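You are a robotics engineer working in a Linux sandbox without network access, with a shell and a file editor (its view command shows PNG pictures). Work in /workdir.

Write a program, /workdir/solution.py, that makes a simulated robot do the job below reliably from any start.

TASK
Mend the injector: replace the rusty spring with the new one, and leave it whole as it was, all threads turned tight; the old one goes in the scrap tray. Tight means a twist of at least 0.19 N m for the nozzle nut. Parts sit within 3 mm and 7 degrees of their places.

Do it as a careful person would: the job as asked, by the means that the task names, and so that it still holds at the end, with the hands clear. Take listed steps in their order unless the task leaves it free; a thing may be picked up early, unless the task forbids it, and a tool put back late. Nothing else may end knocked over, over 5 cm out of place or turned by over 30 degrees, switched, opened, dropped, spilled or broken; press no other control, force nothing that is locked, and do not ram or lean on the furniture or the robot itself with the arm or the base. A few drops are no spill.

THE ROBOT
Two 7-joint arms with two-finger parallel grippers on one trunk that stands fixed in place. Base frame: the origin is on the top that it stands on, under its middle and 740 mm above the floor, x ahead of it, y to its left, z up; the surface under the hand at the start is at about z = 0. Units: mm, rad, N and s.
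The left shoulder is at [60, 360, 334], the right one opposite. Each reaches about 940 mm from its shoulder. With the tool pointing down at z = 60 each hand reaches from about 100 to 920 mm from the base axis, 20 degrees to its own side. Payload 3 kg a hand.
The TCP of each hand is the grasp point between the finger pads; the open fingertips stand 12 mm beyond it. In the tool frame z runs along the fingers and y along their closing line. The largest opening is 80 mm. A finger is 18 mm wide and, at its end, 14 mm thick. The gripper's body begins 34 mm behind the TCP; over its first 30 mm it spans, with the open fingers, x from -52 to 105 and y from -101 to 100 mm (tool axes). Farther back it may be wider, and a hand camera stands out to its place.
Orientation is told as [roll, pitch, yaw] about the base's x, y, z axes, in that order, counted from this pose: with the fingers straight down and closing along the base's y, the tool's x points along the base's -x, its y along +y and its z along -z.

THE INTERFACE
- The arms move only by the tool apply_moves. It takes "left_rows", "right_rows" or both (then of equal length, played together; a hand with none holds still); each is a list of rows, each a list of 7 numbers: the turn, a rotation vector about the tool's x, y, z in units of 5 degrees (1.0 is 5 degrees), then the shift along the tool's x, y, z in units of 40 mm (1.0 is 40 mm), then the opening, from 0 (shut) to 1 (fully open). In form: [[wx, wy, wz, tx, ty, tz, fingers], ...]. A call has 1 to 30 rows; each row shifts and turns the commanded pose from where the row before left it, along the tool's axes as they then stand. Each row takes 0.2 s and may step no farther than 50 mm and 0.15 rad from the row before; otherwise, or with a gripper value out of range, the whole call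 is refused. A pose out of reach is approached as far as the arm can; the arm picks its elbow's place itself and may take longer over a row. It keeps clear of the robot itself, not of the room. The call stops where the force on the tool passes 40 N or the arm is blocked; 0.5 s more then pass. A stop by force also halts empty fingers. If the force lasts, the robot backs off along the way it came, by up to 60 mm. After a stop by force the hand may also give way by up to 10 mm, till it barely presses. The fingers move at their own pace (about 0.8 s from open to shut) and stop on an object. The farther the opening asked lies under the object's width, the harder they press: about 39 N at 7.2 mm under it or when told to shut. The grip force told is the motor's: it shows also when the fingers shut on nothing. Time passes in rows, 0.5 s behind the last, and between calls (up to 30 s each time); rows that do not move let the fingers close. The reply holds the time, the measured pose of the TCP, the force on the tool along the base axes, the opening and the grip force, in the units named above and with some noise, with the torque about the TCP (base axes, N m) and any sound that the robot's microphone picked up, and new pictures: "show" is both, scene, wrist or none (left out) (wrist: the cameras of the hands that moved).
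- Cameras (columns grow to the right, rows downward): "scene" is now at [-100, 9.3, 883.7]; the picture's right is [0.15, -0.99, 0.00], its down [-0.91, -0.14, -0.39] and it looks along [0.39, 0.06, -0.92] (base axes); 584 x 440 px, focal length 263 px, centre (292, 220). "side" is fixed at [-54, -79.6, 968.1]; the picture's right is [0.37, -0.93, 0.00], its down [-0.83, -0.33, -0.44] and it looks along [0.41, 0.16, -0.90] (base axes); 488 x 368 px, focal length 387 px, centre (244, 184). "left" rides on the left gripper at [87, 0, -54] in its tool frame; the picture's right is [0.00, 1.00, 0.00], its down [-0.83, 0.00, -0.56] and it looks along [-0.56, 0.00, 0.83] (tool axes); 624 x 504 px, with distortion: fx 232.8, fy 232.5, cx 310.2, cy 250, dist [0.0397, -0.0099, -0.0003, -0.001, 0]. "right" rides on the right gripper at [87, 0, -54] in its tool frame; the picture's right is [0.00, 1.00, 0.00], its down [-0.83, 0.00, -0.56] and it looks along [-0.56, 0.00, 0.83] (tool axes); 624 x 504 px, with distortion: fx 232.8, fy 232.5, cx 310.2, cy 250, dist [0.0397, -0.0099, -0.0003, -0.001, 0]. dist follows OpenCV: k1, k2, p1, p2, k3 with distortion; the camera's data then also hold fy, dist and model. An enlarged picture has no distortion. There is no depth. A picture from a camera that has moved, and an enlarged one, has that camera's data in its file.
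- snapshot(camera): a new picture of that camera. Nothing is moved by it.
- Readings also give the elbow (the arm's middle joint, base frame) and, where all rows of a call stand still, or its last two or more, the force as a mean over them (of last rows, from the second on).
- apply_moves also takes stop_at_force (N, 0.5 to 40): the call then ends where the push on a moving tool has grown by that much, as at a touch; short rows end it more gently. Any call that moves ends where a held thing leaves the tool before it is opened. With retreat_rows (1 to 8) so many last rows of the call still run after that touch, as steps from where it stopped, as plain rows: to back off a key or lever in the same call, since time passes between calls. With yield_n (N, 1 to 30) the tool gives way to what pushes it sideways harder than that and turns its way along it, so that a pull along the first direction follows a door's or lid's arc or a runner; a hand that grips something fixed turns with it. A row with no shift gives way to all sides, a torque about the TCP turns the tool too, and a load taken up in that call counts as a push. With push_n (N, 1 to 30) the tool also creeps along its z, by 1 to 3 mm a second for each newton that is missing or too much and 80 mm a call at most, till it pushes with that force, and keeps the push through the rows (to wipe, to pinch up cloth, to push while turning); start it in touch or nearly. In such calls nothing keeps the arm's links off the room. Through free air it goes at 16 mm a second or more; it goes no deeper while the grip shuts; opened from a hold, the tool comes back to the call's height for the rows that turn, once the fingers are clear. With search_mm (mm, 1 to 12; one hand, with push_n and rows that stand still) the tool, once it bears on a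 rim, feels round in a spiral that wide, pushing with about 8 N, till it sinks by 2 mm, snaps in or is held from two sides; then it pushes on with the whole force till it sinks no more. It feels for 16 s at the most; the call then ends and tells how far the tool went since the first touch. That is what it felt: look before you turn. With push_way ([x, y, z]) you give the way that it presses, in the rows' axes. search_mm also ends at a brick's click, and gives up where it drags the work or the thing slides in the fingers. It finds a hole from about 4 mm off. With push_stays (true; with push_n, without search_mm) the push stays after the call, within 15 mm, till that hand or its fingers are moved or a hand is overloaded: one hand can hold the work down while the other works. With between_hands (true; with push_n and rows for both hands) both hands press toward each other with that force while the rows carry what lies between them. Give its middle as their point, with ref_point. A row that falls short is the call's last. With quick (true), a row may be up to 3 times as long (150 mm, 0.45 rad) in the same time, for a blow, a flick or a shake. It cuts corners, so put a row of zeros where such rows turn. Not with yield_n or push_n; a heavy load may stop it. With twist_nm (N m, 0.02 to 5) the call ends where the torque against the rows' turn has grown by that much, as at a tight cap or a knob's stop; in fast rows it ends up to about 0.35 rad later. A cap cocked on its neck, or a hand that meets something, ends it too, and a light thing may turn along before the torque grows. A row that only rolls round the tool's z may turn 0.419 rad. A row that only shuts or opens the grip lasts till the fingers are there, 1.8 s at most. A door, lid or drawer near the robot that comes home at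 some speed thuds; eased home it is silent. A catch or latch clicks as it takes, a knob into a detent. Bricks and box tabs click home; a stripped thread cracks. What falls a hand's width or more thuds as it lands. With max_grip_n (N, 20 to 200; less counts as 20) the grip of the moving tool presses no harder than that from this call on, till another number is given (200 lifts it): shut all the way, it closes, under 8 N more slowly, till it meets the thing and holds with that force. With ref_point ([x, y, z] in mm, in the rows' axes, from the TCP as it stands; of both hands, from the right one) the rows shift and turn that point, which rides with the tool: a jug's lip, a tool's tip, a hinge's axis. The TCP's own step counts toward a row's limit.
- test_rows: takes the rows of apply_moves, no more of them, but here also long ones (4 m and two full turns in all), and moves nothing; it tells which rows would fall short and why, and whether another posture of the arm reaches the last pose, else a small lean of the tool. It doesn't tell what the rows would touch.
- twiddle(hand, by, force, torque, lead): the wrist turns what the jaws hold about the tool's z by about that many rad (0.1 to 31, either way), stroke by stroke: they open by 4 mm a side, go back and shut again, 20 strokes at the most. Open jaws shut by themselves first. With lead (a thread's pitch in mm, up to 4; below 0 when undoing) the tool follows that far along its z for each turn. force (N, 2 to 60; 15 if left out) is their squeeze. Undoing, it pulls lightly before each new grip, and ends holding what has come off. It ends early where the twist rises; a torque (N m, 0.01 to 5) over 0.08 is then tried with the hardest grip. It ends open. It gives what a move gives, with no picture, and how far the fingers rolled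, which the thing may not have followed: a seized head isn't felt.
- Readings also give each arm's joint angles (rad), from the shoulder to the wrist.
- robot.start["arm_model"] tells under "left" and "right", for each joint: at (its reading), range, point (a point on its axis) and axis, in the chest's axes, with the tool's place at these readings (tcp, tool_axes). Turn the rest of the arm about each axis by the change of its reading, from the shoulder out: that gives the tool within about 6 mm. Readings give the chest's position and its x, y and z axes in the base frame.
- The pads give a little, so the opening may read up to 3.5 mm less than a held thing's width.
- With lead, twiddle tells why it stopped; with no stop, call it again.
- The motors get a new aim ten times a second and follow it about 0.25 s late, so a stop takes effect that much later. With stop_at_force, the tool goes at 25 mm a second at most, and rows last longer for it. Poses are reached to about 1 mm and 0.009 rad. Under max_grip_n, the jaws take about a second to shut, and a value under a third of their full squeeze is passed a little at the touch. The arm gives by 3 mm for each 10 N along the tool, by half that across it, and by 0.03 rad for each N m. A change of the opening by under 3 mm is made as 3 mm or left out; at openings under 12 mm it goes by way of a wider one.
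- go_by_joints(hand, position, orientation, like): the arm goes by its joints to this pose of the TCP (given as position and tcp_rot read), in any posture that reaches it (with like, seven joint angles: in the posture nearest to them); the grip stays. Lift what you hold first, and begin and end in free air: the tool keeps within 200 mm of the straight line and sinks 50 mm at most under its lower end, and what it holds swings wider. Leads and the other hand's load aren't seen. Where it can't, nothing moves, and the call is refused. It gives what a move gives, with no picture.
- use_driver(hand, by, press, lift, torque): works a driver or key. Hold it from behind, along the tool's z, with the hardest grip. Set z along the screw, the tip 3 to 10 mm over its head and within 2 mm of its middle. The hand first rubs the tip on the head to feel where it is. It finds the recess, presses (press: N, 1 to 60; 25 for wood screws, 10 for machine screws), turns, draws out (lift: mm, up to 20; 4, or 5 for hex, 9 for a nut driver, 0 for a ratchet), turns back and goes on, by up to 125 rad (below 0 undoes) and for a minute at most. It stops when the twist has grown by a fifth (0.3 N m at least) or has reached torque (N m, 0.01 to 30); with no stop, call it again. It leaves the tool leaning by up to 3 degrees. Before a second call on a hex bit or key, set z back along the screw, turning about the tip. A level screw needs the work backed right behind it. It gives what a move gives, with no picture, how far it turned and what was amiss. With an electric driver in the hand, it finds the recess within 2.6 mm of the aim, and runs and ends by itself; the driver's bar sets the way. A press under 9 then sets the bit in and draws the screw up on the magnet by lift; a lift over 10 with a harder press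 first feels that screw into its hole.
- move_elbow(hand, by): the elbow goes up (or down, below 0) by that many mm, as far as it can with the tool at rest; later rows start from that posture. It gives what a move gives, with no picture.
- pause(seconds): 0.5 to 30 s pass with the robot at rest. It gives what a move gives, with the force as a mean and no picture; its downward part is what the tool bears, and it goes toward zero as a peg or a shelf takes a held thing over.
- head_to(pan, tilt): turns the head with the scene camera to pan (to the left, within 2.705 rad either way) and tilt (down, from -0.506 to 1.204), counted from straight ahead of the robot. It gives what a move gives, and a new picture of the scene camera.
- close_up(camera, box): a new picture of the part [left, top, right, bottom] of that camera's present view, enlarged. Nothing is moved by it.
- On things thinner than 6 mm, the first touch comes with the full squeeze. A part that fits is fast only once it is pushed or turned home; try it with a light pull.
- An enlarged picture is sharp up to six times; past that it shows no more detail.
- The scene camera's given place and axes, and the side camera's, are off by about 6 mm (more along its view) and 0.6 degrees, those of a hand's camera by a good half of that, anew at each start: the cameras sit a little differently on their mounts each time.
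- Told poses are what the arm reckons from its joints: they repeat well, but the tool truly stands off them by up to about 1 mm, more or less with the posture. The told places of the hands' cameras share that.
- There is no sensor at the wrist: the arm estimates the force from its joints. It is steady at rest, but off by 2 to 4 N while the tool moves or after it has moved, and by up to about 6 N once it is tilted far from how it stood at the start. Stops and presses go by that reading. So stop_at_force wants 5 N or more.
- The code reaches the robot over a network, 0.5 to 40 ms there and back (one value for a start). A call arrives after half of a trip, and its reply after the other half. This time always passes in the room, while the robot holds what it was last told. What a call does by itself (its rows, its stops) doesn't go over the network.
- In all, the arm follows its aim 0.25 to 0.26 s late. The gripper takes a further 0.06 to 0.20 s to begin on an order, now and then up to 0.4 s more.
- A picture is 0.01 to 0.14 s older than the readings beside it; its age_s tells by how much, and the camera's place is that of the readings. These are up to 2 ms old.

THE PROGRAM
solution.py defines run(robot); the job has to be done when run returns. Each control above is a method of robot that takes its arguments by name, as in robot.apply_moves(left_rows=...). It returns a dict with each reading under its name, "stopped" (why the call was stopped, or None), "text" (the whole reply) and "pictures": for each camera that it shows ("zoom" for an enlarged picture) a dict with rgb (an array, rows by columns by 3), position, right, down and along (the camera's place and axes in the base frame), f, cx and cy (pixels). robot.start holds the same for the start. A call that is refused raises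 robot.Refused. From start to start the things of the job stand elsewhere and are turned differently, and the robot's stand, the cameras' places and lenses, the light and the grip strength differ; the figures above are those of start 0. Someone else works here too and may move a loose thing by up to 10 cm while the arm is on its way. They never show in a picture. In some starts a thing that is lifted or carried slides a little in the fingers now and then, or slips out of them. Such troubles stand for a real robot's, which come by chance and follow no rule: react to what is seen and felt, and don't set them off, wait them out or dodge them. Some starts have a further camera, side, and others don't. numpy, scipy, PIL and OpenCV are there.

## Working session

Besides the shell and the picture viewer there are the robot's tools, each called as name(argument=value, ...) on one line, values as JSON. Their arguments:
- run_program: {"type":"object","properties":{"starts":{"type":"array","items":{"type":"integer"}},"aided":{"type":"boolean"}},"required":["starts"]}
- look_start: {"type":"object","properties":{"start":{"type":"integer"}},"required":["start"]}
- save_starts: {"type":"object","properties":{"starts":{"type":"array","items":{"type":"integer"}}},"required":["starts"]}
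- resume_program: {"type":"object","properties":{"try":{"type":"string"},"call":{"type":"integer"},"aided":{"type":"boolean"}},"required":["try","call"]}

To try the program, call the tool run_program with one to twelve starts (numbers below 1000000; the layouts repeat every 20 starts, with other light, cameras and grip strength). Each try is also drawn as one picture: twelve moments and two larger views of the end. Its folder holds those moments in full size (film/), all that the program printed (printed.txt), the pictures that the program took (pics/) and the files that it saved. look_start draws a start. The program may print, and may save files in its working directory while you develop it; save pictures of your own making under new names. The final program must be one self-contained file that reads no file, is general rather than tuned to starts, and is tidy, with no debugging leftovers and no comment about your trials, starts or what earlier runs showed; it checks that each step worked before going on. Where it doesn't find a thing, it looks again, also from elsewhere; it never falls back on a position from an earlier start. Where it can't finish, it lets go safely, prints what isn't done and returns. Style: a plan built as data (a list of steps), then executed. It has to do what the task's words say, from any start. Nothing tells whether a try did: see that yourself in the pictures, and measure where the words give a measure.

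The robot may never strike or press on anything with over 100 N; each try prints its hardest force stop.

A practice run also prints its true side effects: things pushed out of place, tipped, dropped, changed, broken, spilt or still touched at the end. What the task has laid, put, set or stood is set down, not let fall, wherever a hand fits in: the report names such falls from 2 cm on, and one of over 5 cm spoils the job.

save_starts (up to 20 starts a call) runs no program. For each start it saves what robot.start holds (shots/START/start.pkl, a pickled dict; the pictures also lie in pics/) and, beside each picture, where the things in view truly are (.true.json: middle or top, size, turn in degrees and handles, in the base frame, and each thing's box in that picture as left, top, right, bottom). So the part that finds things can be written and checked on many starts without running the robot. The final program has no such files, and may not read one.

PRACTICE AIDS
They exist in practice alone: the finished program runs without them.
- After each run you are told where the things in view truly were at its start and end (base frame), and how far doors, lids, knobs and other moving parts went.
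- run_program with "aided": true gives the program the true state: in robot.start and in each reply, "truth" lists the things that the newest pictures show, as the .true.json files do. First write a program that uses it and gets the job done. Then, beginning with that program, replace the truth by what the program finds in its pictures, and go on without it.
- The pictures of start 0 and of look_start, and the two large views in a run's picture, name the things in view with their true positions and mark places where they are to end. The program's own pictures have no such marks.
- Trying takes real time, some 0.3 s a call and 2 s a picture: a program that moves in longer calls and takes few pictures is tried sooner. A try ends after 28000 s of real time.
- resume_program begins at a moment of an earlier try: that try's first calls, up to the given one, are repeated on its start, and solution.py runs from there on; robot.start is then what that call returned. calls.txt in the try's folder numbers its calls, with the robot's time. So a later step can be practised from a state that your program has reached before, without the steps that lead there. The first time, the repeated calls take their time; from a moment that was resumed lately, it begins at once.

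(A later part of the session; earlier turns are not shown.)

```bash
cd /workdir && cut -c1-330 runs/017_start2/log.txt
```

```text
[0 0s]   search red [ 582.6 -143.4    0. ] 0.68
[5 10s]   plan (array([ 582.6, -143.4,  350. ,  -52.5,    0. ]), {'cost': 1.05, 'height': 350.0, 'cross': 267.05, 'arrive': 267.05, 'slack': 0.76, 'end': [0.23, 0.04, 0.16, 1.97, -0.01, 1.13, 1.31]})
[7 12s]   search red [ 590.6 -132.2   90. ] 0.73
[8 12s]    fit#0 sight_nut nozzle nut 0.82 [ 591.3 -131.7   83.3] moved [ 0.7  0.5 -1.7] lean 0.2 ERR [-3.8 -1.9 -2.2] 0
[8 12s]   plan (array([ 590.6, -132.2,  350. ,   68.2,    0. ]), {'cost': 2.41, 'height': 350.0, 'cross': 267.25, 'arrive': 270.79, 'slack': 0.76, 'end': [0.19, 0.08, 0.22, 1.93, -0.02, 1.14, -0.77]})
[11 18s]    fit#1 sight_nut nozzle nut 0.83 [ 598.5 -132.8   83.3] moved [ 7.9 -0.6 -1.7] lean 0.1 ERR [ 3.4 -2.8 -2.2] 0
[11 18s]   plan (array([ 590.6, -132.2,  350. ,  188.2,    0. ]), {'cost': 2.4, 'height': 350.0, 'cross': 270.88, 'arrive': 272.31, 'slack': 0.79, 'end': [0.12, 0.08, 0.29, 1.93, -0.02, 1.14, -2.86]})
[14 22s]    fit#2 sight_nut nozzle nut 0.81 [ 595.7 -126.3   83.6] moved [ 5.1  5.9 -1.4] lean 0.1 ERR [ 0.6  3.8 -1.9] 0
[14 22s]   calibrate (3, array([ 3.3,  1.5, -0.7]), array([ 0.1, -0.2, -0.1]), array([ 595. , -130.3,  166. ]))
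[14 22s]   search pale [ 401.8 -222.    93.6] 0.81
[14 22s]   search red [ 595.  -130.3   89.7] 0.74
[14 22s]   plan (array([ 595. , -130.3,  205. ,  188.2,    0. ]), {'cost': 0.0, 'height': 205.0, 'cross': 190.46, 'arrive': 190.46, 'slack': 0.79, 'end': [0.14, 0.27, 0.28, 2.08, -0.1, 0.81, -2.81]})
[16 25s]    fit#3 sight_nut nozzle nut 0.75 [ 594.4 -130.6   83.9] moved [-0.6 -0.3 -1.1] lean 0.4 ERR [-0.6 -0.4 -1.6] 0
[16 25s]   plan (array([ 595. , -130.3,  205. ,   68.2,    0. ]), {'cost': 2.4, 'height': 205.0, 'cross': 190.17, 'arrive': 190.17, 'slack': 0.84, 'end': [0.37, 0.26, 0.04, 2.08, -0.01, 0.81, -0.78]})
[18 30s]    fit#4 sight_nut nozzle nut 0.81 [ 595.4 -129.7   84.5] moved [ 0.4  0.7 -0.5] lean 0.4 ERR [ 0.4  0.1 -1. ] 0
[18 30s]   plan (array([ 595. , -130.3,  205. ,  -51.8,    0. ]), {'cost': 2.4, 'height': 205.0, 'cross': 190.17, 'arrive': 190.32, 'slack': 0.81, 'end': [0.58, 0.26, -0.18, 2.08, 0.06, 0.81, 1.27]})
[20 34s]    fit#5 sight_nut nozzle nut 0.78 [ 595.6 -131.2   84.2] moved [ 0.6 -0.9 -0.8] lean 0.4 ERR [ 0.3 -1.1 -1.3] 0
[20 34s]   calibrate (6, array([ 3.9,  1.4, -1.5]), array([ 0.1, -0. ,  0. ]), array([ 595. , -130.4,  166. ]))
[20 34s]   search yellow [521.    6.1  55.2] 0.63
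[20 34s]   search blue [764.5 -76.7   0. ] 0.95
[20 34s] >> Done: find the injector, the new spring and the tray.
[20 34s]   plan (array([ 595. , -130.4,  155. ,   -6.8,    0. ]), {'cost': 0.9, 'height': 200.0, 'cross': 189.77, 'arrive': 160.15, 'slack': 0.81, 'end': [0.47, 0.35, -0.06, 2.1, 0.03, 0.7, 0.5]})
[22 41s]   apply_moves {'stop_at_force': 9} [594.6, -130.5, 155.6] F [-1.0, -0.4, -1.8] M [-0.08, -0.07, 0.25] gap 58.1 []
[24 106s]   twiddle {'hand': 'right', 'by': -31, 'force': 30, 'lead': -1.25} [595.1, -129.8, 157.4] F [-0.3, 0.7, -0.7] M [-0.29, 0.05, 0.02] gap 56.6 ['fingers rolled: -13.806', 'strokes: 6']
[25 106s]    fit#6 nut_height nozzle nut 0.79 [ 594.7 -130.8   87.7] moved [-0.3 -0.5  2.7] lean 0.3 ERR [-0.4 -0.6 -0.8] 0
[28 167s]   twiddle {'hand': 'right', 'by': -31, 'force': 30, 'lead': -1.25} [594.3, -130.2, 163.7] F [-0.6, 1.1, -5.0] M [-0.28, -0.09, -0.05] gap 35.9 ['fingers rolled: -13.788', 'strokes: 5', 'stopped: it has come off its thread and is still held']
[29 168s]   apply_moves {'max_grip_n': 40} [594.4, -130.2, 163.8] F [-0.8, 1.1, -4.9] M [-0.3, -0.11, -0.06] gap 35.9 []
[30 173s]   apply_moves {'stop_at_force': 20} [594.4, -129.9, 274.3] F [-0.7, -1.3, -5.0] M [-0.06, -0.01, -0.04] gap 35.9 []
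[31 173s]    fit#7 sight_held nozzle nut 0.80 [ 594.3 -130.8  204.8] moved [-0.5 -0.4  0.9] lean 0.7 ERR [-0.8 -0.6 -0.7] 0
[31 173s]    fit#8 sight_held nozzle nut 0.82 [ 594.4 -130.6  205.1] moved [-0.4 -0.2  1.2] lean 0.8 ERR [-0.7 -0.3 -0.4] 0
[31 173s]   sight_held (array([-0.4, -0.6, 69.1]), array([0.2, 0.1]), True)
[31 173s] >> Done: unscrew the nozzle nut.
[31 173s] lower_onto
[31 173s]   plan (array([ 719.6, -256.8,   69.1,  203.9,    0. ]), {'cost': 19.8, 'height': 250, 'cross': 16.92, 'arrive': 57.02, 'slack': -0.01, 'end': [-0.32, 0.82, 0.54, 1.7, -0.56, 0.78, -3.07]})
[33 182s]    fit#9 sight_held nozzle nut 0.83 [ 718.9 -256.    18.7] moved [0.2 0.1 0.2] lean 1.2 ERR [-0.9 -0.1 -0.8] 0
[33 182s]    fit#10 sight_held nozzle nut 0.83 [ 718.9 -255.9   18.7] moved [0.3 0.2 0.2] lean 1.2 ERR [-0.9 -0.1 -0.8] 0
[33 182s]   sight_held (array([-0.2, -0.7, 68.9]), array([0.2, 0.1]), True)
[35 185s]   apply_moves {'stop_at_force': 9} [718.6, -257.3, 68.8] F [1.7, 1.2, -2.6] M [-0.23, 0.17, 0.28] gap 35.9 []
[35 185s] let_go
[36 186s]   apply_moves {'max_grip_n': 40} [719.5, -256.9, 68.6] F [0.9, 0.7, -1.0] M [-0.25, 0.09, 0.23] gap 55.8 []
[38 188s]    fit#11 stands nozzle nut 0.83 [ 719.5 -257.    -0.3] moved [ 0.6 -0.6 -0.3] lean 0.2 ERR [-0.4  0.1 -0.8] 0
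[38 188s]    fit#12 sight nozzle nut 0.82 [ 719.7 -256.9   -0. ] moved [ 0.7 -0.5 -0. ] lean 0.2 ERR [-0.2  0.2 -0.5] 0
[38 188s]   stands True
[38 188s] >> Done: stand the nozzle nut on the bench.
[38 188s] take nozzle
[38 188s]   plan (array([ 595. , -130.4,  159. ,  203.2,    0. ]), {'cost': 1.39, 'height': 250, 'cross': 230.0, 'arrive': 163.43, 'slack': 0.47, 'end': [-0.3, 0.45, 0.73, 2.08, -0.43, 0.76, -2.85]})
[40 192s]    fit#13 sight nozzle 0.71 [ 594.8 -130.2  144. ] moved [-0.2  0.2 -0. ] lean 0.4 ERR [-0.3 -0.2 -0.5] 0
[42 196s]   apply_moves {'stop_at_force': 9} [594.9, -129.9, 159.0] F [-0.6, 0.0, -0.4] M [0.0, -0.16, 0.14] gap 42.9 []
[43 197s]   apply_moves {'max_grip_n': 40} [594.9, -129.9, 159.0] F [-0.2, -0.1, -0.4] M [0.01, -0.14, 0.12] gap 24.6 []
[44 199s]   apply_moves {'stop_at_force': 20} [594.5, -130.5, 184.8] F [-0.1, -0.7, -1.4] M [0.01, -0.04, -0.18] gap 24.6 []
[45 199s]    fit#14 sight_held nozzle 0.59 [ 594.2 -130.7  169.4] moved [-0.1  0.6 -0.3] lean 0.6 ERR [ 0.2 -0.8 -1.1] 0
[45 199s]    fit#15 sight_held nozzle 0.58 [ 593.1 -131.2  169.3] moved [-1.3  0.1 -0.4] lean 2.3 ERR [-0.2 -0.9 -1.2] 0
[45 199s]   sight_held (array([-0.1, -0.6, 15.3]), array([0.1, 0.1]), True)
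[45 199s] lower_onto
[45 199s]   plan (array([ 579. , -317. ,   15.3,  169.8,    0. ]), {'cost': 11.15, 'height': 250, 'cross': 176.05, 'arrive': 35.82, 'slack': 0.68, 'end': [-0.38, 0.6, 0.39, 2.25, -0.6, 0.39, -2.46]})
[47 208s]    fit#16 sight_held nozzle 0.57 [ 577.3 -317.2   17.5] moved [-0.5  0.  -0.2] lean 1.1 ERR [-0.6 -0.2 -1. ] 0
[47 208s]    fit#17 sight_held nozzle 0.59 [ 576.  -317.    16.8] moved [-1.8  0.3 -0.9] lean 1.8 ERR [-1.5  0.  -1.7] 0
[47 208s]   sight_held (array([-0.6, -0.6, 15.5]), array([0.4, 0. ]), True)
[49 211s]   apply_moves {'stop_at_force': 9} [579.5, -316.8, 15.3] F [0.8, -0.7, 0.1] M [-0.09, 0.0, 0.2] gap 24.6 []
[49 211s] let_go
[50 213s]   apply_moves {'max_grip_n': 40} [579.6, -316.9, 15.3] F [0.5, 0.3, 0.2] M [-0.17, 0.01, 0.17] gap 42.5 []
[52 214s]    fit#18 stands nozzle 0.71 [ 579.2 -317.5   -0.7] moved [ 0.2 -1.1 -0.7] lean 0.4 ERR [-0.9 -0.3 -1.2] 0
[52 214s]    fit#19 sight nozzle 0.68 [ 579.6 -317.6   -0. ] moved [ 0.6 -1.2 -0. ] lean 0.3 ERR [-0.4 -0.5 -0.5] 0
[52 214s]   stands True
[52 214s] >> Done: stand the nozzle on the bench.
[52 214s] take spring cage
[52 214s]   plan (array([ 595. , -130.4,  134. ,  173.2,    0. ]), {'cost': 2.92, 'height': 190, 'cross': 28.0, 'arrive': 141.47, 'slack': 0.72, 'end': [-0.27, 0.5, 0.69, 2.08, -0.48, 0.72, -2.3]})
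[54 218s]    fit#20 sight spring cage 0.79 [ 594.9 -130.5   96. ] moved [-0.1 -0.1 -0. ] lean 0.1 ERR [-0.1 -0.5 -0. ] 0
[56 222s]   apply_moves {'stop_at_force': 9} [594.7, -130.4, 134.3] F [-0.6, 1.5, -1.0] M [-0.26, -0.14, 0.25] gap 45.6 []
[57 223s]   apply_moves {'max_grip_n': 40} [594.7, -130.4, 134.4] F [-0.5, 1.9, -0.8] M [-0.28, -0.13, 0.25] gap 27.7 []
[58 227s]   apply_moves {'stop_at_force': 20} [594.8, -131.1, 207.7] F [0.4, -0.2, -4.8] M [-0.1, -0.04, -0.07] gap 27.7 []
[59 227s]    fit#21 sight_held spring cage 0.76 [ 594.7 -131.3  168.9] moved [-0.   0.3 -0.2] lean 0.0 ERR [-0.3 -0.3 -0.1] 0
[59 227s]    fit#22 sight_held spring cage 0.77 [ 594.4 -131.3  168.8] moved [-0.3  0.4 -0.3] lean 0.0 ERR [-0.5 -0.2 -0.2] 0
[59 227s]   sight_held (array([ 0.2, -0.3, 38.5]), array([-0. , -0.3]), True)
[59 227s] lower_onto
[59 227s]   plan (array([688.8,  53.4,  38.5, 168.3,   0. ]), {'cost': 16.54, 'height': 250, 'cross': 116.0, 'arrive': 55.21, 'slack': 0.59, 'end': [0.22, 1.14, 0.55, 1.19, -0.61, 0.98, -2.09]})
[61 236s]    fit#23 sight_held spring cage 0.79 [688.3  53.3  17.8] moved [0.  0.  0.1] lean 0.0 ERR [-0.7  0.4 -0.2] 0
[61 236s]    fit#24 sight_held spring cage 0.79 [688.3  53.3  17.8] moved [0.  0.  0.1] lean 0.0 ERR [-0.6  0.3 -0.2] 0
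[61 236s]   sight_held (array([ 0.1, -0.4, 38.4]), array([ 0.1, -0.2]), True)
[63 239s]   apply_moves {'stop_at_force': 9} [689.0, 53.8, 38.5] F [0.5, 1.0, -1.0] M [-0.27, 0.06, 0.18] gap 27.7 []
[63 239s] let_go
[64 240s]   apply_moves {'max_grip_n': 40} [689.0, 53.8, 38.4] F [0.6, 1.1, 0.1] M [-0.27, 0.13, 0.12] gap 44.9 []
[66 242s]    fit#25 stands spring cage 0.83 [689.   53.3  -0.5] moved [-0.  -0.3 -0.5] lean 0.3 ERR [-0.1 -0.6 -0.5] 0
[66 242s]    fit#26 sight spring cage 0.79 [689.3  53.3  -0. ] moved [ 0.3 -0.4 -0. ] lean 0.2 ERR [ 0.2 -0.6 -0. ] 0
[66 242s]   stands True
[66 242s] >> Done: stand the spring cage on the bench.
[66 242s] take spring seat
[66 242s]   plan (array([ 595. , -130.4,  139.5,  173.2,    0. ]), {'cost': 2.79, 'height': 190, 'cross': 28.0, 'arrive': 141.41, 'slack': 0.66, 'end': [-0.27, 0.48, 0.69, 2.08, -0.46, 0.73, -2.31]})
[68 245s]    fit#27 sight spring seat 0.68 [ 594.1 -130.3  120. ] moved [-0.9  0.  -0. ] lean 0.1 ERR [-0.9 -0.3 -0. ] 0
[70 249s]   apply_moves {'stop_at_force': 9} [594.2, -129.9, 139.4] F [1.4, 0.4, -0.5] M [-0.19, 0.2, 0.21] gap 36.7 []
[71 251s]   apply_moves {'max_grip_n': 40} [594.2, -129.9, 139.8] F [0.7, 0.3, 0.0] M [-0.18, 0.15, 0.22] gap 17.9 []
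[72 253s]   apply_moves {'stop_at_force': 20} [593.6, -130.2, 165.7] F [-0.5, 0.4, -1.5] M [-0.2, 0.03, 0.01] gap 18.3 []
[73 253s]    fit#28 sight_held spring seat 0.61 [ 594.  -130.2  146.4] moved [0.6 0.4 0.1] lean 0.8 ERR [ 0.1 -0.2  0.4] 0
[73 253s]    fit#29 sight_held spring seat 0.58 [ 595.7 -130.4  147.4] moved [2.3 0.2 1. ] lean 1.4 ERR [ 1.4 -0.5  1.4] 0
[73 253s]   sight_held (array([ 0.5, -0.5, 19.3]), array([ 0.5, -0.1]), True)
[73 253s] lower_onto nozzle nut
[73 253s]   plan (array([ 719.4, -257.2,   94.3,  173.9,    0. ]), {'cost': 2.16, 'height': 190, 'cross': 166.22, 'arrive': 102.46, 'slack': 0.95, 'end': [-0.35, 0.78, 0.58, 1.71, -0.55, 0.82, -2.55]})
[75 256s]    fit#30 sight_held spring seat 0.60 [ 719.8 -257.1   98.7] moved [-0.  0.  0.] lean 1.4 ERR [ 0.  -0.1  0.7] 0
[75 256s]    fit#31 sight_held spring seat 0.67 [ 717.9 -256.8   97.5] moved [-2.   0.3 -1.2] lean 3.0 ERR [-1.4  0.1 -0.5] 0
[75 256s]   sight_held (array([-1.6, -0.6, 20.5]), array([ 2.8, -0.1]), True)
[75 256s]    fit#32 sight nozzle nut 0.77 [ 719.  -256.6   -0. ] moved [-0.6  0.3 -0. ] lean 0.5 ERR [-0.6  0.4 -0.5] 0
[77 259s]   apply_moves {'stop_at_force': 9} [720.3, -256.7, 95.5] F [0.4, 0.1, -0.8] M [-0.03, 0.27, 0.17] gap 18.3 []
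[77 259s] let_go
[78 261s]   apply_moves {'max_grip_n': 40} [720.4, -256.7, 95.4] F [1.1, -1.1, -0.9] M [0.02, 0.27, 0.18] gap 37.1 []
[80 262s]    fit#33 stands spring seat 0.68 [ 719.9 -256.8   74.6] moved [ 0.1 -0.2 -0.4] lean 1.3 ERR [-0.8  0.2 -0.4] 0
[80 262s]    fit#34 sight spring seat 0.64 [ 720.4 -256.9   75. ] moved [ 0.6 -0.2 -0. ] lean 0.3 ERR [-0.5  0.2 -0. ] 0
[80 262s]   stands True
[80 262s] >> Done: rest the spring seat on the nut.
[80 262s] take rusty spring
[80 262s]   plan (array([ 595. , -130.4,  120. ,  173.2,    0. ]), {'cost': 3.02, 'height': 165.0, 'cross': 26.95, 'arrive': 134.46, 'slack': 0.95, 'end': [-0.27, 0.53, 0.68, 2.08, -0.52, 0.7, -2.27]})
[82 265s]    fit#35 sight rusty spring 0.62 [ 594.6 -130.5   96. ] moved [-0.3 -0.1 -0. ] lean 0.3 ERR [-0.3 -0.5 -0. ] 0
[84 269s]   apply_moves {'stop_at_force': 9} [595.2, -130.3, 120.2] F [0.0, 0.6, -1.9] M [-0.13, 0.03, 0.16] gap 37.1 []
[85 270s]   apply_moves {'max_grip_n': 40} [595.2, -130.3, 120.1] F [0.2, 0.6, -2.1] M [-0.14, 0.02, 0.14] gap 19.1 []
[86 272s]   apply_moves {'stop_at_force': 20} [595.0, -130.1, 147.7] F [-0.7, -1.9, -4.7] M [0.02, -0.04, -0.03] gap 19.1 []
[87 272s]    fit#36 sight_held rusty spring 0.78 [ 593.6 -130.1  123. ] moved [-0.3  0.6 -0.2] lean 0.0 ERR [-0.4 -0.1 -1. ] 0
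[87 272s]    fit#37 sight_held rusty spring 0.78 [ 593.6 -130.1  123. ] moved [-0.3  0.6 -0.3] lean 0.0 ERR [-0.4 -0.1 -1. ] 0
[87 272s]   sight_held (array([-0.9, -0.6, 24.4]), array([0.3, 0. ]), True)
[87 272s]   plan (array([521.8,   5.5,  28.5, 173.5,   0. ]), {'cost': 0.0, 'height': 178.49, 'cross': 162.13, 'arrive': 38.27, 'slack': 0.95, 'end': [0.09, 0.75, 0.56, 2.0, -0.7, 0.6, -1.9]})
[89 276s]   search yellow [522.5  10.1  54.6] 0.64
[91 277s]    fit#38 sight_held rusty spring 0.81 [520.5   5.6  43.1] moved [-0.1  0.  -0.1] lean 0.1 ERR [-0.5 -0.4 -0.9] 0
[91 277s]    fit#39 sight_held rusty spring 0.81 [520.5   5.6  43.1] moved [-0.1  0.  -0.1] lean 0.1 ERR [-0.5 -0.4 -0.9] 0
[91 277s]   sight_held (array([-1. , -0.6, 24.5]), array([0.3, 0.1]), True)
[92 281s]   apply_moves {'stop_at_force': 9} [522.2, 5.5, 28.2] F [-0.5, 0.8, 0.4] M [-0.24, -0.02, 0.2] gap 19.1 []
[92 281s] let_go
[93 283s]   apply_moves {'max_grip_n': 40} [522.2, 5.5, 28.2] F [-0.4, 0.8, 0.5] M [-0.27, 0.01, 0.18] gap 37.1 []
[94 284s] >> Done: put the rusty spring in the scrap tray.
[94 284s] take new spring
[94 284s]   plan (array([764.5, -76.7,  27. ,  51.9,   0. ]), {'cost': 3.94, 'height': 72.0, 'cross': 30.48, 'arrive': 40.65, 'slack': 0.59, 'end': [0.26, 1.1, 0.18, 1.14, -0.2, 0.91, -0.43]})
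[96 290s]    fit#40 sight new spring 0.72 [766.1 -77.6  -0. ] moved [ 1.6 -0.9 -0. ] lean 0.2 ERR [ 0.1 -0.6 -0. ] 0
[98 294s]   apply_moves {'stop_at_force': 9} [766.6, -77.9, 26.6] F [-0.6, -0.8, 0.9] M [0.16, 0.04, 0.18] gap 37.1 []
[99 296s]   apply_moves {'max_grip_n': 40} [766.6, -77.9, 26.6] F [-0.5, -1.0, 0.8] M [0.17, 0.06, 0.18] gap 18.7 []
[100 298s]   apply_moves {'stop_at_force': 20} [766.1, -77.7, 46.9] F [1.2, -0.5, -2.0] M [0.18, 0.17, 0.0] gap 18.7 []
[101 298s]    fit#41 sight_held new spring 0.79 [766.6 -77.8  19.7] moved [ 0.7  0.1 -0.5] lean 0.4 ERR [-0.4  0.3 -0.3] 0
[101 298s]    fit#42 sight_held new spring 0.80 [766.7 -77.7  19.6] moved [ 0.8  0.2 -0.6] lean 0.4 ERR [-0.3  0.4 -0.4] 0
[101 298s]   sight_held (array([-0.5, -0.5, 27.1]), array([ 0.1, -0.1]), True)
[101 298s] lower_onto body
[101 298s]   plan (array([ 594.3, -130.5,  123.1,   53.2,    0. ]), {'cost': 1.25, 'height': 190, 'cross': 116.09, 'arrive': 136.63, 'slack': 0.62, 'end': [0.17, 0.42, 0.24, 2.1, -0.16, 0.64, -0.41]})
[103 301s]    fit#43 sight_held new spring 0.80 [ 594.1 -130.   121.4] moved [-0.   0.1 -0.1] lean 0.3 ERR [ 0.  -0.9 -0.6] 0
[103 301s]    fit#44 sight_held new spring 0.80 [ 594.1 -129.9  121.4] moved [-0.   0.1 -0.1] lean 0.3 ERR [ 0.  -0.9 -0.6] 0
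[103 301s]   sight_held (array([-0.6, -0.4, 27.1]), array([ 0.2, -0.2]), True)
[103 301s]    fit#45 sight body 0.76 [ 594.9 -130.9   68. ] moved [-0.1 -0.5 -0. ] lean 0.2
[105 305s]   apply_moves {'stop_at_force': 9} [594.3, -130.8, 123.0] F [0.2, 1.8, 1.2] M [-0.09, -0.05, 0.22] gap 18.7 []
[105 305s] let_go
[106 306s]   apply_moves {'max_grip_n': 40} [594.3, -130.8, 122.9] F [-0.1, 1.7, 0.9] M [-0.1, -0.05, 0.23] gap 36.7 []
[108 308s]    fit#46 stands new spring 0.74 [ 595.6 -129.8   95. ] moved [ 0.8  1.  -1. ] lean 1.3 ERR [ 0.4 -0.  -1. ] 0
[108 308s]    fit#47 sight new spring 0.69 [ 594.8 -130.9   96. ] moved [-0.  -0.1 -0. ] lean 0.3 ERR [-0.3 -0.9 -0. ] 0
[108 308s]   stands True
[108 308s] >> Done: fit the new spring.
[108 308s] take spring seat
[108 308s]   plan (array([ 720.5, -256.8,   94.5,   53.9,    0. ]), {'cost': 1.53, 'height': 190, 'cross': 163.87, 'arrive': 62.07, 'slack': 0.94, 'end': [0.01, 0.68, 0.16, 1.73, -0.15, 0.74, -0.7]})
[110 311s]    fit#48 sight spring seat 0.69 [ 721.4 -256.2   75. ] moved [1.  0.6 0. ] lean 0.5 ERR [ 0.3  0.7 -0. ] 0
[112 315s]   apply_moves {'stop_at_force': 9} [721.4, -256.0, 94.6] F [0.3, -0.7, 0.6] M [0.18, -0.23, 0.23] gap 36.7 []
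[113 316s]   apply_moves {'max_grip_n': 40} [721.4, -256.0, 94.8] F [0.4, -0.7, 1.2] M [0.2, -0.21, 0.22] gap 18.3 []
[114 318s]   apply_moves {'stop_at_force': 20} [721.5, -256.7, 120.3] F [-0.4, -0.1, -1.0] M [-0.11, 0.05, -0.1] gap 18.3 []
[115 318s]    fit#49 sight_held spring seat 0.61 [ 721.5 -257.2  100.8] moved [ 0.5 -0.3  0.3] lean 1.3 ERR [ 0.3 -0.4 -0.2] 0
[115 318s]    fit#50 sight_held spring seat 0.63 [ 720.2 -258.9  102.2] moved [-0.9 -2.   1.6] lean 0.9 ERR [-0.7 -1.7  1.2] 0
[115 318s]   sight_held (array([ 0.2, -0.6, 19.3]), array([1.2, 0. ]), True)
[115 318s] lower_onto new spring
[115 318s]   plan (array([ 594.5, -130.2,  139.3,   53.2,    1.2]), {'cost': 0.81, 'height': 190, 'cross': 166.78, 'arrive': 140.95, 'slack': 0.95, 'end': [0.17, 0.39, 0.24, 2.09, -0.16, 0.7, -0.41]})
[117 321s]    fit#51 sight_held spring seat 0.67 [ 594.3 -131.2  143.7] moved [-0.  -0.   0.1] lean 0.9 ERR [ 0.2 -0.2  0.7] 1
[117 321s]    fit#52 sight_held spring seat 0.71 [ 595.1 -130.2  143. ] moved [ 0.8  1.  -0.6] lean 1.9 ERR [ 0.8  0.5 -0. ] 1
[117 321s]   sight_held (array([ 0.2, -0.6, 19.2]), array([1.3, 0. ]), True)
[117 321s]    fit#53 sight new spring 0.75 [ 594.9 -130.5   96. ] moved [ 0.1  0.3 -0. ] lean 0.6 ERR [-0.2 -0.6 -0. ] 0
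[119 324s]   apply_moves {'stop_at_force': 9} [594.9, -129.7, 139.7] F [-0.4, -0.1, 3.5] M [0.12, 0.05, 0.25] gap 18.3 []
[119 324s] let_go
[120 326s]   apply_moves {'max_grip_n': 40} [594.8, -129.9, 138.8] F [-0.4, -0.3, 0.5] M [0.1, -0.06, 0.21] gap 37.1 []
[122 327s]    fit#54 stands spring seat 0.75 [ 595.  -129.9  120. ] moved [ 0.3  0.9 -0. ] lean 1.4 ERR [-0.2 -0.2 -0.1] 0
[122 327s]    fit#55 sight spring seat 0.73 [ 594.9 -130.   120. ] moved [0.2 0.7 0. ] lean 0.8 ERR [-0.2 -0.2  0. ] 0
[122 327s]   stands True
[122 327s] >> Done: fit the spring seat.
[122 327s] take spring cage
[122 327s]   plan (array([689.2,  53.4,  38. ,  48.3,   0. ]), {'cost': 5.04, 'height': 190, 'cross': 29.9, 'arrive': 62.39, 'slack': 0.65, 'end': [0.44, 1.06, 0.21, 1.2, -0.23, 0.9, -0.16]})
[124 335s]    fit#56 sight spring cage 0.82 [689.1  53.3  -0. ] moved [-0.2  0.   0. ] lean 0.1 ERR [ 0.1 -0.7 -0. ] 0
[126 339s]   apply_moves {'stop_at_force': 9} [689.0, 53.4, 37.8] F [0.2, 0.4, -0.8] M [-0.13, -0.07, 0.24] gap 45.2 []
[127 341s]   apply_moves {'max_grip_n': 40} [689.1, 53.4, 37.7] F [0.3, 0.7, 0.1] M [-0.14, -0.07, 0.28] gap 27.7 []
[128 342s]   apply_moves {'stop_at_force': 20} [689.5, 53.3, 58.4] F [-0.6, 2.1, -3.1] M [-0.23, -0.09, -0.02] gap 27.7 []
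[129 342s]    fit#57 sight_held spring cage 0.77 [689.6  53.   20.4] moved [ 0.4 -0.3 -0.2] lean 0.6 ERR [-0.4  0.  -0.6] 0
[129 342s]    fit#58 sight_held spring cage 0.78 [689.6  53.   20.3] moved [ 0.4 -0.2 -0.3] lean 0.6 ERR [-0.3  0.1 -0.7] 0
[129 342s]   sight_held (array([-0.2, -0.5, 38. ]), array([ 0. , -0.1]), True)
[129 342s] lower_onto spring seat
[129 342s]   plan (array([ 594.2, -130.2,  134. ,   53.3,    0. ]), {'cost': 1.42, 'height': 250, 'cross': 192.05, 'arrive': 138.64, 'slack': 0.61, 'end': [0.18, 0.39, 0.23, 2.1, -0.14, 0.66, -0.43]})
[131 346s]    fit#59 sight_held spring cage 0.77 [ 594.3 -130.6  167.7] moved [ 0.   0.1 -0. ] lean 0.9 ERR [ 0.3 -0.8 -0.3] 0
[131 346s]    fit#60 sight_held spring cage 0.77 [ 594.3 -130.6  167.7] moved [ 0.   0.1 -0. ] lean 0.9 ERR [ 0.3 -0.8 -0.3] 0
[131 346s]   sight_held (array([-0.2, -0.4, 38. ]), array([ 0. , -0.1]), True)
[131 346s]    fit#61 sight spring seat 0.66 [ 595.  -130.1  120. ] moved [ 0.1 -0.1  0. ] lean 1.2 ERR [-0.2 -0.3  0. ] 0
[133 354s]   apply_moves {'stop_at_force': 9} [594.1, -130.7, 134.0] F [-0.4, -0.8, 0.0] M [0.12, -0.01, 0.29] gap 27.7 []
[133 354s] let_go
[134 355s]   apply_moves {'max_grip_n': 40} [594.1, -130.7, 134.0] F [0.0, -0.2, 0.2] M [0.08, 0.0, 0.36] gap 44.9 []
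[136 357s]    fit#62 stands spring cage 0.81 [ 594.2 -130.8   96. ] moved [-0.5 -0.2 -0. ] lean 0.2 ERR [ 0.2 -0.7 -0. ] 0
[136 357s]    fit#63 sight spring cage 0.81 [ 594.2 -130.8   96. ] moved [-0.5 -0.2 -0. ] lean 0.2 ERR [ 0.2 -0.7 -0. ] 0
[136 357s]   stands True
[136 357s] >> Done: fit the spring cage.
[136 357s] take nozzle
[136 357s]   plan (array([ 579.6, -317.5,   15. ,   49.7,    0. ]), {'cost': 6.47, 'height': 190, 'cross': 28.06, 'arrive': 48.99, 'slack': 0.71, 'end': [-0.03, 0.55, 0.09, 2.27, -0.15, 0.32, -0.68]})
[138 365s]    fit#64 sight nozzle 0.68 [ 579.6 -317.6   -0. ] moved [-0.1 -0.1 -0. ] lean 0.1 ERR [-0.5 -0.6 -0.5] 0
[140 369s]   apply_moves {'stop_at_force': 9} [579.4, -318.0, 14.6] F [1.3, -2.1, -1.6] M [0.2, 0.14, 0.12] gap 44.9 []
[141 371s]   apply_moves {'max_grip_n': 40} [579.5, -318.0, 14.6] F [1.7, -2.3, -1.4] M [0.21, 0.17, 0.12] gap 25.0 []
[142 372s]   apply_moves {'stop_at_force': 20} [579.3, -318.4, 35.1] F [-0.2, 1.6, -1.9] M [-0.25, 0.1, -0.07] gap 25.0 []
[143 372s]    fit#65 sight_held nozzle 0.60 [ 579.9 -318.4   20.6] moved [ 0.6 -0.1 -0.1] lean 0.3 ERR [-0.1 -0.4  0.1] 0
[143 372s]    fit#66 sight_held nozzle 0.61 [ 580.1 -318.2   20.5] moved [ 0.8  0.1 -0.2] lean 0.4 ERR [ 0.  -0.2 -0. ] 0
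[143 372s]   sight_held (array([-0.7, -0.5, 14.7]), array([-0.2,  0.2]), True)
[143 372s] lower_onto spring cage
[143 372s]   plan (array([ 593.4, -130.9,  158.7,   53.2,    0. ]), {'cost': 4.28, 'height': 190, 'cross': 25.03, 'arrive': 159.4, 'slack': 0.71, 'end': [0.14, 0.35, 0.27, 2.1, -0.14, 0.71, -0.43]})
[145 376s]    fit#67 sight_held nozzle 0.62 [ 593.6 -131.   168.1] moved [ 0.1  0.  -0.1] lean 0.4 ERR [ 0.6  0.1 -0.4] 0
[145 376s]    fit#68 sight_held nozzle 0.63 [ 593.8 -130.8  167.9] moved [ 0.3  0.2 -0.2] lean 0.4 ERR [ 0.7  0.2 -0.6] 0
[145 376s]   sight_held (array([-0.7, -0.6, 14.8]), array([-0.2,  0.3]), True)
[145 376s]    fit#69 sight spring cage 0.75 [ 594.4 -130.6   96. ] moved [ 0.2  0.2 -0. ] lean 0.0 ERR [ 0.4 -0.6 -0. ] 0
[147 379s]   apply_moves {'stop_at_force': 9} [593.3, -131.0, 158.4] F [0.1, 0.9, -0.8] M [-0.14, -0.06, 0.21] gap 25.0 []
[147 379s] let_go
[148 380s]   apply_moves {'max_grip_n': 40} [593.3, -131.0, 158.4] F [-0.4, 1.3, -0.8] M [-0.2, -0.12, 0.26] gap 43.3 []
[150 382s]    fit#70 stands nozzle 0.73 [ 594.  -130.5  143.7] moved [-0.4  0.1 -0.3] lean 0.1 ERR [-0.  -0.5 -0.8] 0
[150 382s]    fit#71 sight nozzle 0.72 [ 593.8 -130.7  144. ] moved [-0.5 -0.1 -0. ] lean 0.1 ERR [-0.2 -0.7 -0.5] 0
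[150 382s]   stands True
[150 382s] >> Done: fit the nozzle.
[150 382s] take nozzle nut
[150 382s]   plan (array([ 719.7, -256.7,   70. ,   53.9,    0. ]), {'cost': 4.06, 'height': 250, 'cross': 230.45, 'arrive': 49.88, 'slack': 0.96, 'end': [0.01, 0.72, 0.16, 1.73, -0.16, 0.71, -0.69]})
[152 386s]    fit#72 sight nozzle nut 0.83 [ 720.3 -256.8   -0. ] moved [ 1.3 -0.2  0. ] lean 0.2 ERR [ 0.3  0.  -0.5] 0
[154 390s]   apply_moves {'stop_at_force': 9} [720.3, -257.2, 70.3] F [0.2, 0.0, 1.8] M [-0.1, 0.09, 0.14] gap 55.0 []
[155 392s]   apply_moves {'max_grip_n': 40} [720.1, -257.1, 70.2] F [0.6, -1.1, 0.8] M [0.02, 0.08, 0.1] gap 37.1 []
[156 393s]   apply_moves {'stop_at_force': 20} [720.4, -257.4, 90.3] F [0.3, -1.1, -4.3] M [0.04, 0.21, -0.13] gap 37.1 []
[157 393s]    fit#73 sight_held nozzle nut 0.85 [ 720.6 -256.9   20.2] moved [ 0.   0.2 -0. ] lean 0.9 ERR [ 0.6 -0.2 -0.3] 0
[157 393s]    fit#74 sight_held nozzle nut 0.85 [ 720.6 -256.9   20.2] moved [ 0.   0.3 -0. ] lean 0.9 ERR [ 0.6 -0.2 -0.3] 0
[157 393s]   sight_held (array([-0.5,  0.1, 70.3]), array([ 0.3, -0.5]), True)
[157 393s] lower_onto nozzle
[157 393s]   plan (array([ 593.6, -131.2,  163.8,   53.3,    0. ]), {'cost': 1.17, 'height': 310, 'cross': 279.4, 'arrive': 159.57, 'slack': 0.93, 'end': [0.13, 0.34, 0.28, 2.1, -0.14, 0.72, -0.43]})
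[159 397s]    fit#75 sight_held nozzle nut 0.82 [ 593.6 -130.9  201.1] moved [-0.  0.  0.] lean 1.0 ERR [-0.2 -0.1 -0.4] 1
[159 397s]    fit#76 sight_held nozzle nut 0.82 [ 593.6 -130.9  201.1] moved [-0. -0.  0.] lean 1.0 ERR [-0.2 -0.1 -0.4] 1
[159 397s]   sight_held (array([-0.5,  0.2, 70.3]), array([ 0.3, -0.6]), True)
[159 397s]    fit#77 sight nozzle 0.55 [ 594.1 -130.5  144. ] moved [ 0.3  0.2 -0. ] lean 0.3 ERR [ 0.  -0.4 -0.5] 0
[161 405s]   apply_moves {'stop_at_force': 9} [593.5, -130.7, 184.7] F [0.2, 1.2, -1.4] M [-0.07, -0.06, 0.56] gap 37.1 []
[162 408s]   apply_moves {'stop_at_force': 9} [594.6, -130.5, 161.6] F [1.6, 0.0, -4.0] M [0.11, 0.13, 0.24] gap 37.1 ["stopped in row 11 (right hand): the force on the tool changed by as much as was asked; the commanded pose now lies on the row's line, as far along as the tool got"]
[162 408s] let_go
[163 410s]   apply_moves {'max_grip_n': 40} [594.6, -130.5, 161.6] F [0.7, -0.4, -1.5] M [0.12, 0.11, 0.25] gap 55.4 []
[165 411s]    fit#78 stands nozzle nut 0.83 [ 595.2 -130.1   90.9] moved [ 1.3  0.3 -2.6] lean 0.3 ERR [ 0.1 -0.3 -0.6] 0
[165 411s]   stands False
[165 411s] take nozzle nut
[165 411s]   plan (array([ 593.9, -130.4,  163.5,   53.3,    0. ]), {'cost': 0.01, 'height': 208.5, 'cross': 189.65, 'arrive': 159.94, 'slack': 0.94, 'end': [0.13, 0.34, 0.28, 2.1, -0.14, 0.72, -0.43]})
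[167 413s]    fit#79 sight nozzle nut 0.53 [ 593.  -131.4   93.5] moved [-0.9 -1.  -0. ] lean 0.3 ERR [-1.8 -1.5  2. ] 0
[169 417s]   apply_moves {'stop_at_force': 9} [593.1, -131.2, 163.7] F [-0.5, -2.0, -0.5] M [0.16, -0.02, 0.3] gap 55.4 []
[170 418s]   apply_moves {'max_grip_n': 40} [593.5, -131.6, 163.7] F [0.5, -2.4, -0.7] M [0.03, -0.08, 0.22] gap 37.1 []
[171 419s]   apply_moves {'stop_at_force': 20} [593.5, -131.7, 163.6] F [0.9, -0.2, 0.1] M [0.04, -0.12, 0.19] gap 37.1 ["stopped in row 3 (right hand): the force on the tool changed by as much as was asked; the commanded pose now lies on the row's line, as far along as the tool got"]
[171 419s] let_go
[172 420s]   apply_moves {'max_grip_n': 40} [593.5, -131.7, 163.6] F [-1.3, -0.4, 0.0] M [0.09, -0.14, 0.2] gap 55.4 []
[173 422s]   plan (array([ 593.3, -131.6,  163.5,   53.2,    0. ]), {'cost': 0.0, 'height': 208.49, 'cross': 189.13, 'arrive': 159.26, 'slack': 0.93, 'end': [0.13, 0.34, 0.28, 2.1, -0.14, 0.72, -0.43]})
[175 423s]    fit#80 sight nozzle nut 0.54 [ 593.  -131.6   93.5] moved [-0.1 -0.2 -0. ] lean 0.4 ERR [-1.8 -1.7  2. ] 0
[177 427s]   apply_moves {'stop_at_force': 9} [593.1, -131.6, 163.7] F [-0.9, -1.0, -1.0] M [-0.06, -0.09, 0.21] gap 55.4 []
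[178 429s]   apply_moves {'max_grip_n': 40} [593.4, -131.9, 163.8] F [-0.8, -0.6, -1.1] M [-0.12, -0.07, 0.14] gap 37.1 []
[179 434s]   apply_moves {'stop_at_force': 20} [593.0, -132.2, 273.5] F [0.0, 1.4, -5.1] M [-0.07, -0.02, -0.05] gap 37.1 []
[180 434s]    fit#81 sight_held nozzle nut 0.41 [ 594.2 -130.9  203.1] moved [ 1.5  1.5 -0.2] lean 0.0 ERR [ 0.3 -0.9  2.6] 0
[180 434s]    fit#82 sight_held nozzle nut 0.81 [ 594.8 -130.2  200.5] moved [ 2.2  2.2 -2.8] lean 0.4 ERR [ 0.6 -0.5  0. ] 0
[180 434s]   sight_held (array([-3.1, -0.4, 73. ]), array([ 0.5, -0.1]), True)
[180 434s] lower_onto nozzle
[180 434s]   plan (array([ 591.7, -132.7,  166.5,   53.3,    0. ]), {'cost': 0.0, 'height': 273.97, 'cross': 260.58, 'arrive': 158.03, 'slack': 0.93, 'end': [0.13, 0.33, 0.28, 2.11, -0.13, 0.72, -0.43]})
[182 436s]    fit#83 sight_held nozzle nut 0.81 [ 593.9 -130.5  202. ] moved [-0. -0. -0.] lean 0.5 ERR [ 0.7 -0.7 -0.5] 0
[182 436s]    fit#84 sight_held nozzle nut 0.81 [ 593.9 -130.5  202. ] moved [-0. -0. -0.] lean 0.5 ERR [ 0.7 -0.7 -0.5] 0
[182 436s]   sight_held (array([-3.1, -0.4, 73. ]), array([ 0.5, -0.1]), True)
[182 436s]    fit#85 sight nozzle 0.57 [ 595.  -130.2  144. ] moved [0.9 0.2 0. ] lean 0.6 ERR [-0.2 -0.1 -0.5] 0
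[184 444s]   apply_moves {'stop_at_force': 9} [591.8, -132.4, 187.2] F [-0.1, 1.3, -2.5] M [-0.15, 0.13, 0.27] gap 37.1 []
[185 447s]   apply_moves {'stop_at_force': 9} [592.7, -131.9, 165.3] F [3.6, -0.7, -1.7] M [0.15, 0.23, 0.16] gap 37.1 []
[185 447s] let_go
[186 448s]   apply_moves {'max_grip_n': 40} [592.7, -131.9, 165.3] F [2.2, -0.2, 1.3] M [0.03, 0.29, 0.14] gap 55.4 []
[188 450s]    fit#86 stands nozzle nut 0.82 [ 595.  -130.2   91. ] moved [ 0.4 -0.1 -2.5] lean 0.3 ERR [-0.1 -0.4 -0.5] 0
[188 450s]    fit#87 sight nozzle nut 0.51 [ 593.9 -132.6   93.5] moved [-0.7 -2.5 -0. ] lean 0.2 ERR [-1.2 -2.4  2. ] 0
[188 450s]   stands True
[188 450s] >> Done: set the nozzle nut on its thread.
[188 450s]   plan (array([ 594.9, -130.9,  163.5,  143.2,    0. ]), {'cost': 1.8, 'height': 208.49, 'cross': 188.61, 'arrive': 161.08, 'slack': 0.94, 'end': [-0.04, 0.36, 0.45, 2.09, -0.23, 0.73, -1.94]})
[190 456s]   apply_moves {'stop_at_force': 9} [594.9, -131.2, 163.6] F [2.0, 0.2, 0.7] M [-0.02, 0.23, -0.02] gap 58.1 []
[192 504s]   twiddle {'hand': 'right', 'by': 31, 'force': 30, 'lead': 1.25, 'torque': 0.35} [593.8, -130.4, 163.6] F [-1.3, -0.8, 1.0] M [0.0, -0.04, 0.03] gap 35.9 ['fingers rolled: 7.61', 'strokes: 7', 'stopped: the arm has no room for the strokes']
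[193 504s]    fit#88 nut_height nozzle nut 0.76 [ 594.9 -130.4   89.5] moved [ 0.   0.5 -4. ] lean 0.2 ERR [-0.2 -0.2 -0. ] 0
[196 589s]   twiddle {'hand': 'right', 'by': 31, 'force': 30, 'lead': 1.25, 'torque': 0.35} [594.9, -130.2, 155.9] F [-0.9, -1.5, -1.5] M [0.36, -0.13, 0.0] gap 56.9 ['fingers rolled: 17.855', 'strokes: 8', 'stopped: the twist at the wrist rose to the torque asked for']
[197 589s]    fit#89 nut_height nozzle nut 0.80 [ 595.4 -129.9   84.8] moved [ 0.5  1.  -4.7] lean 0.4 ERR [ 0.3 -0.2 -0.7] 0
[197 589s] >> Done: screw the nozzle nut tight.
[198 591s] >> Done: take the hand clear.
```

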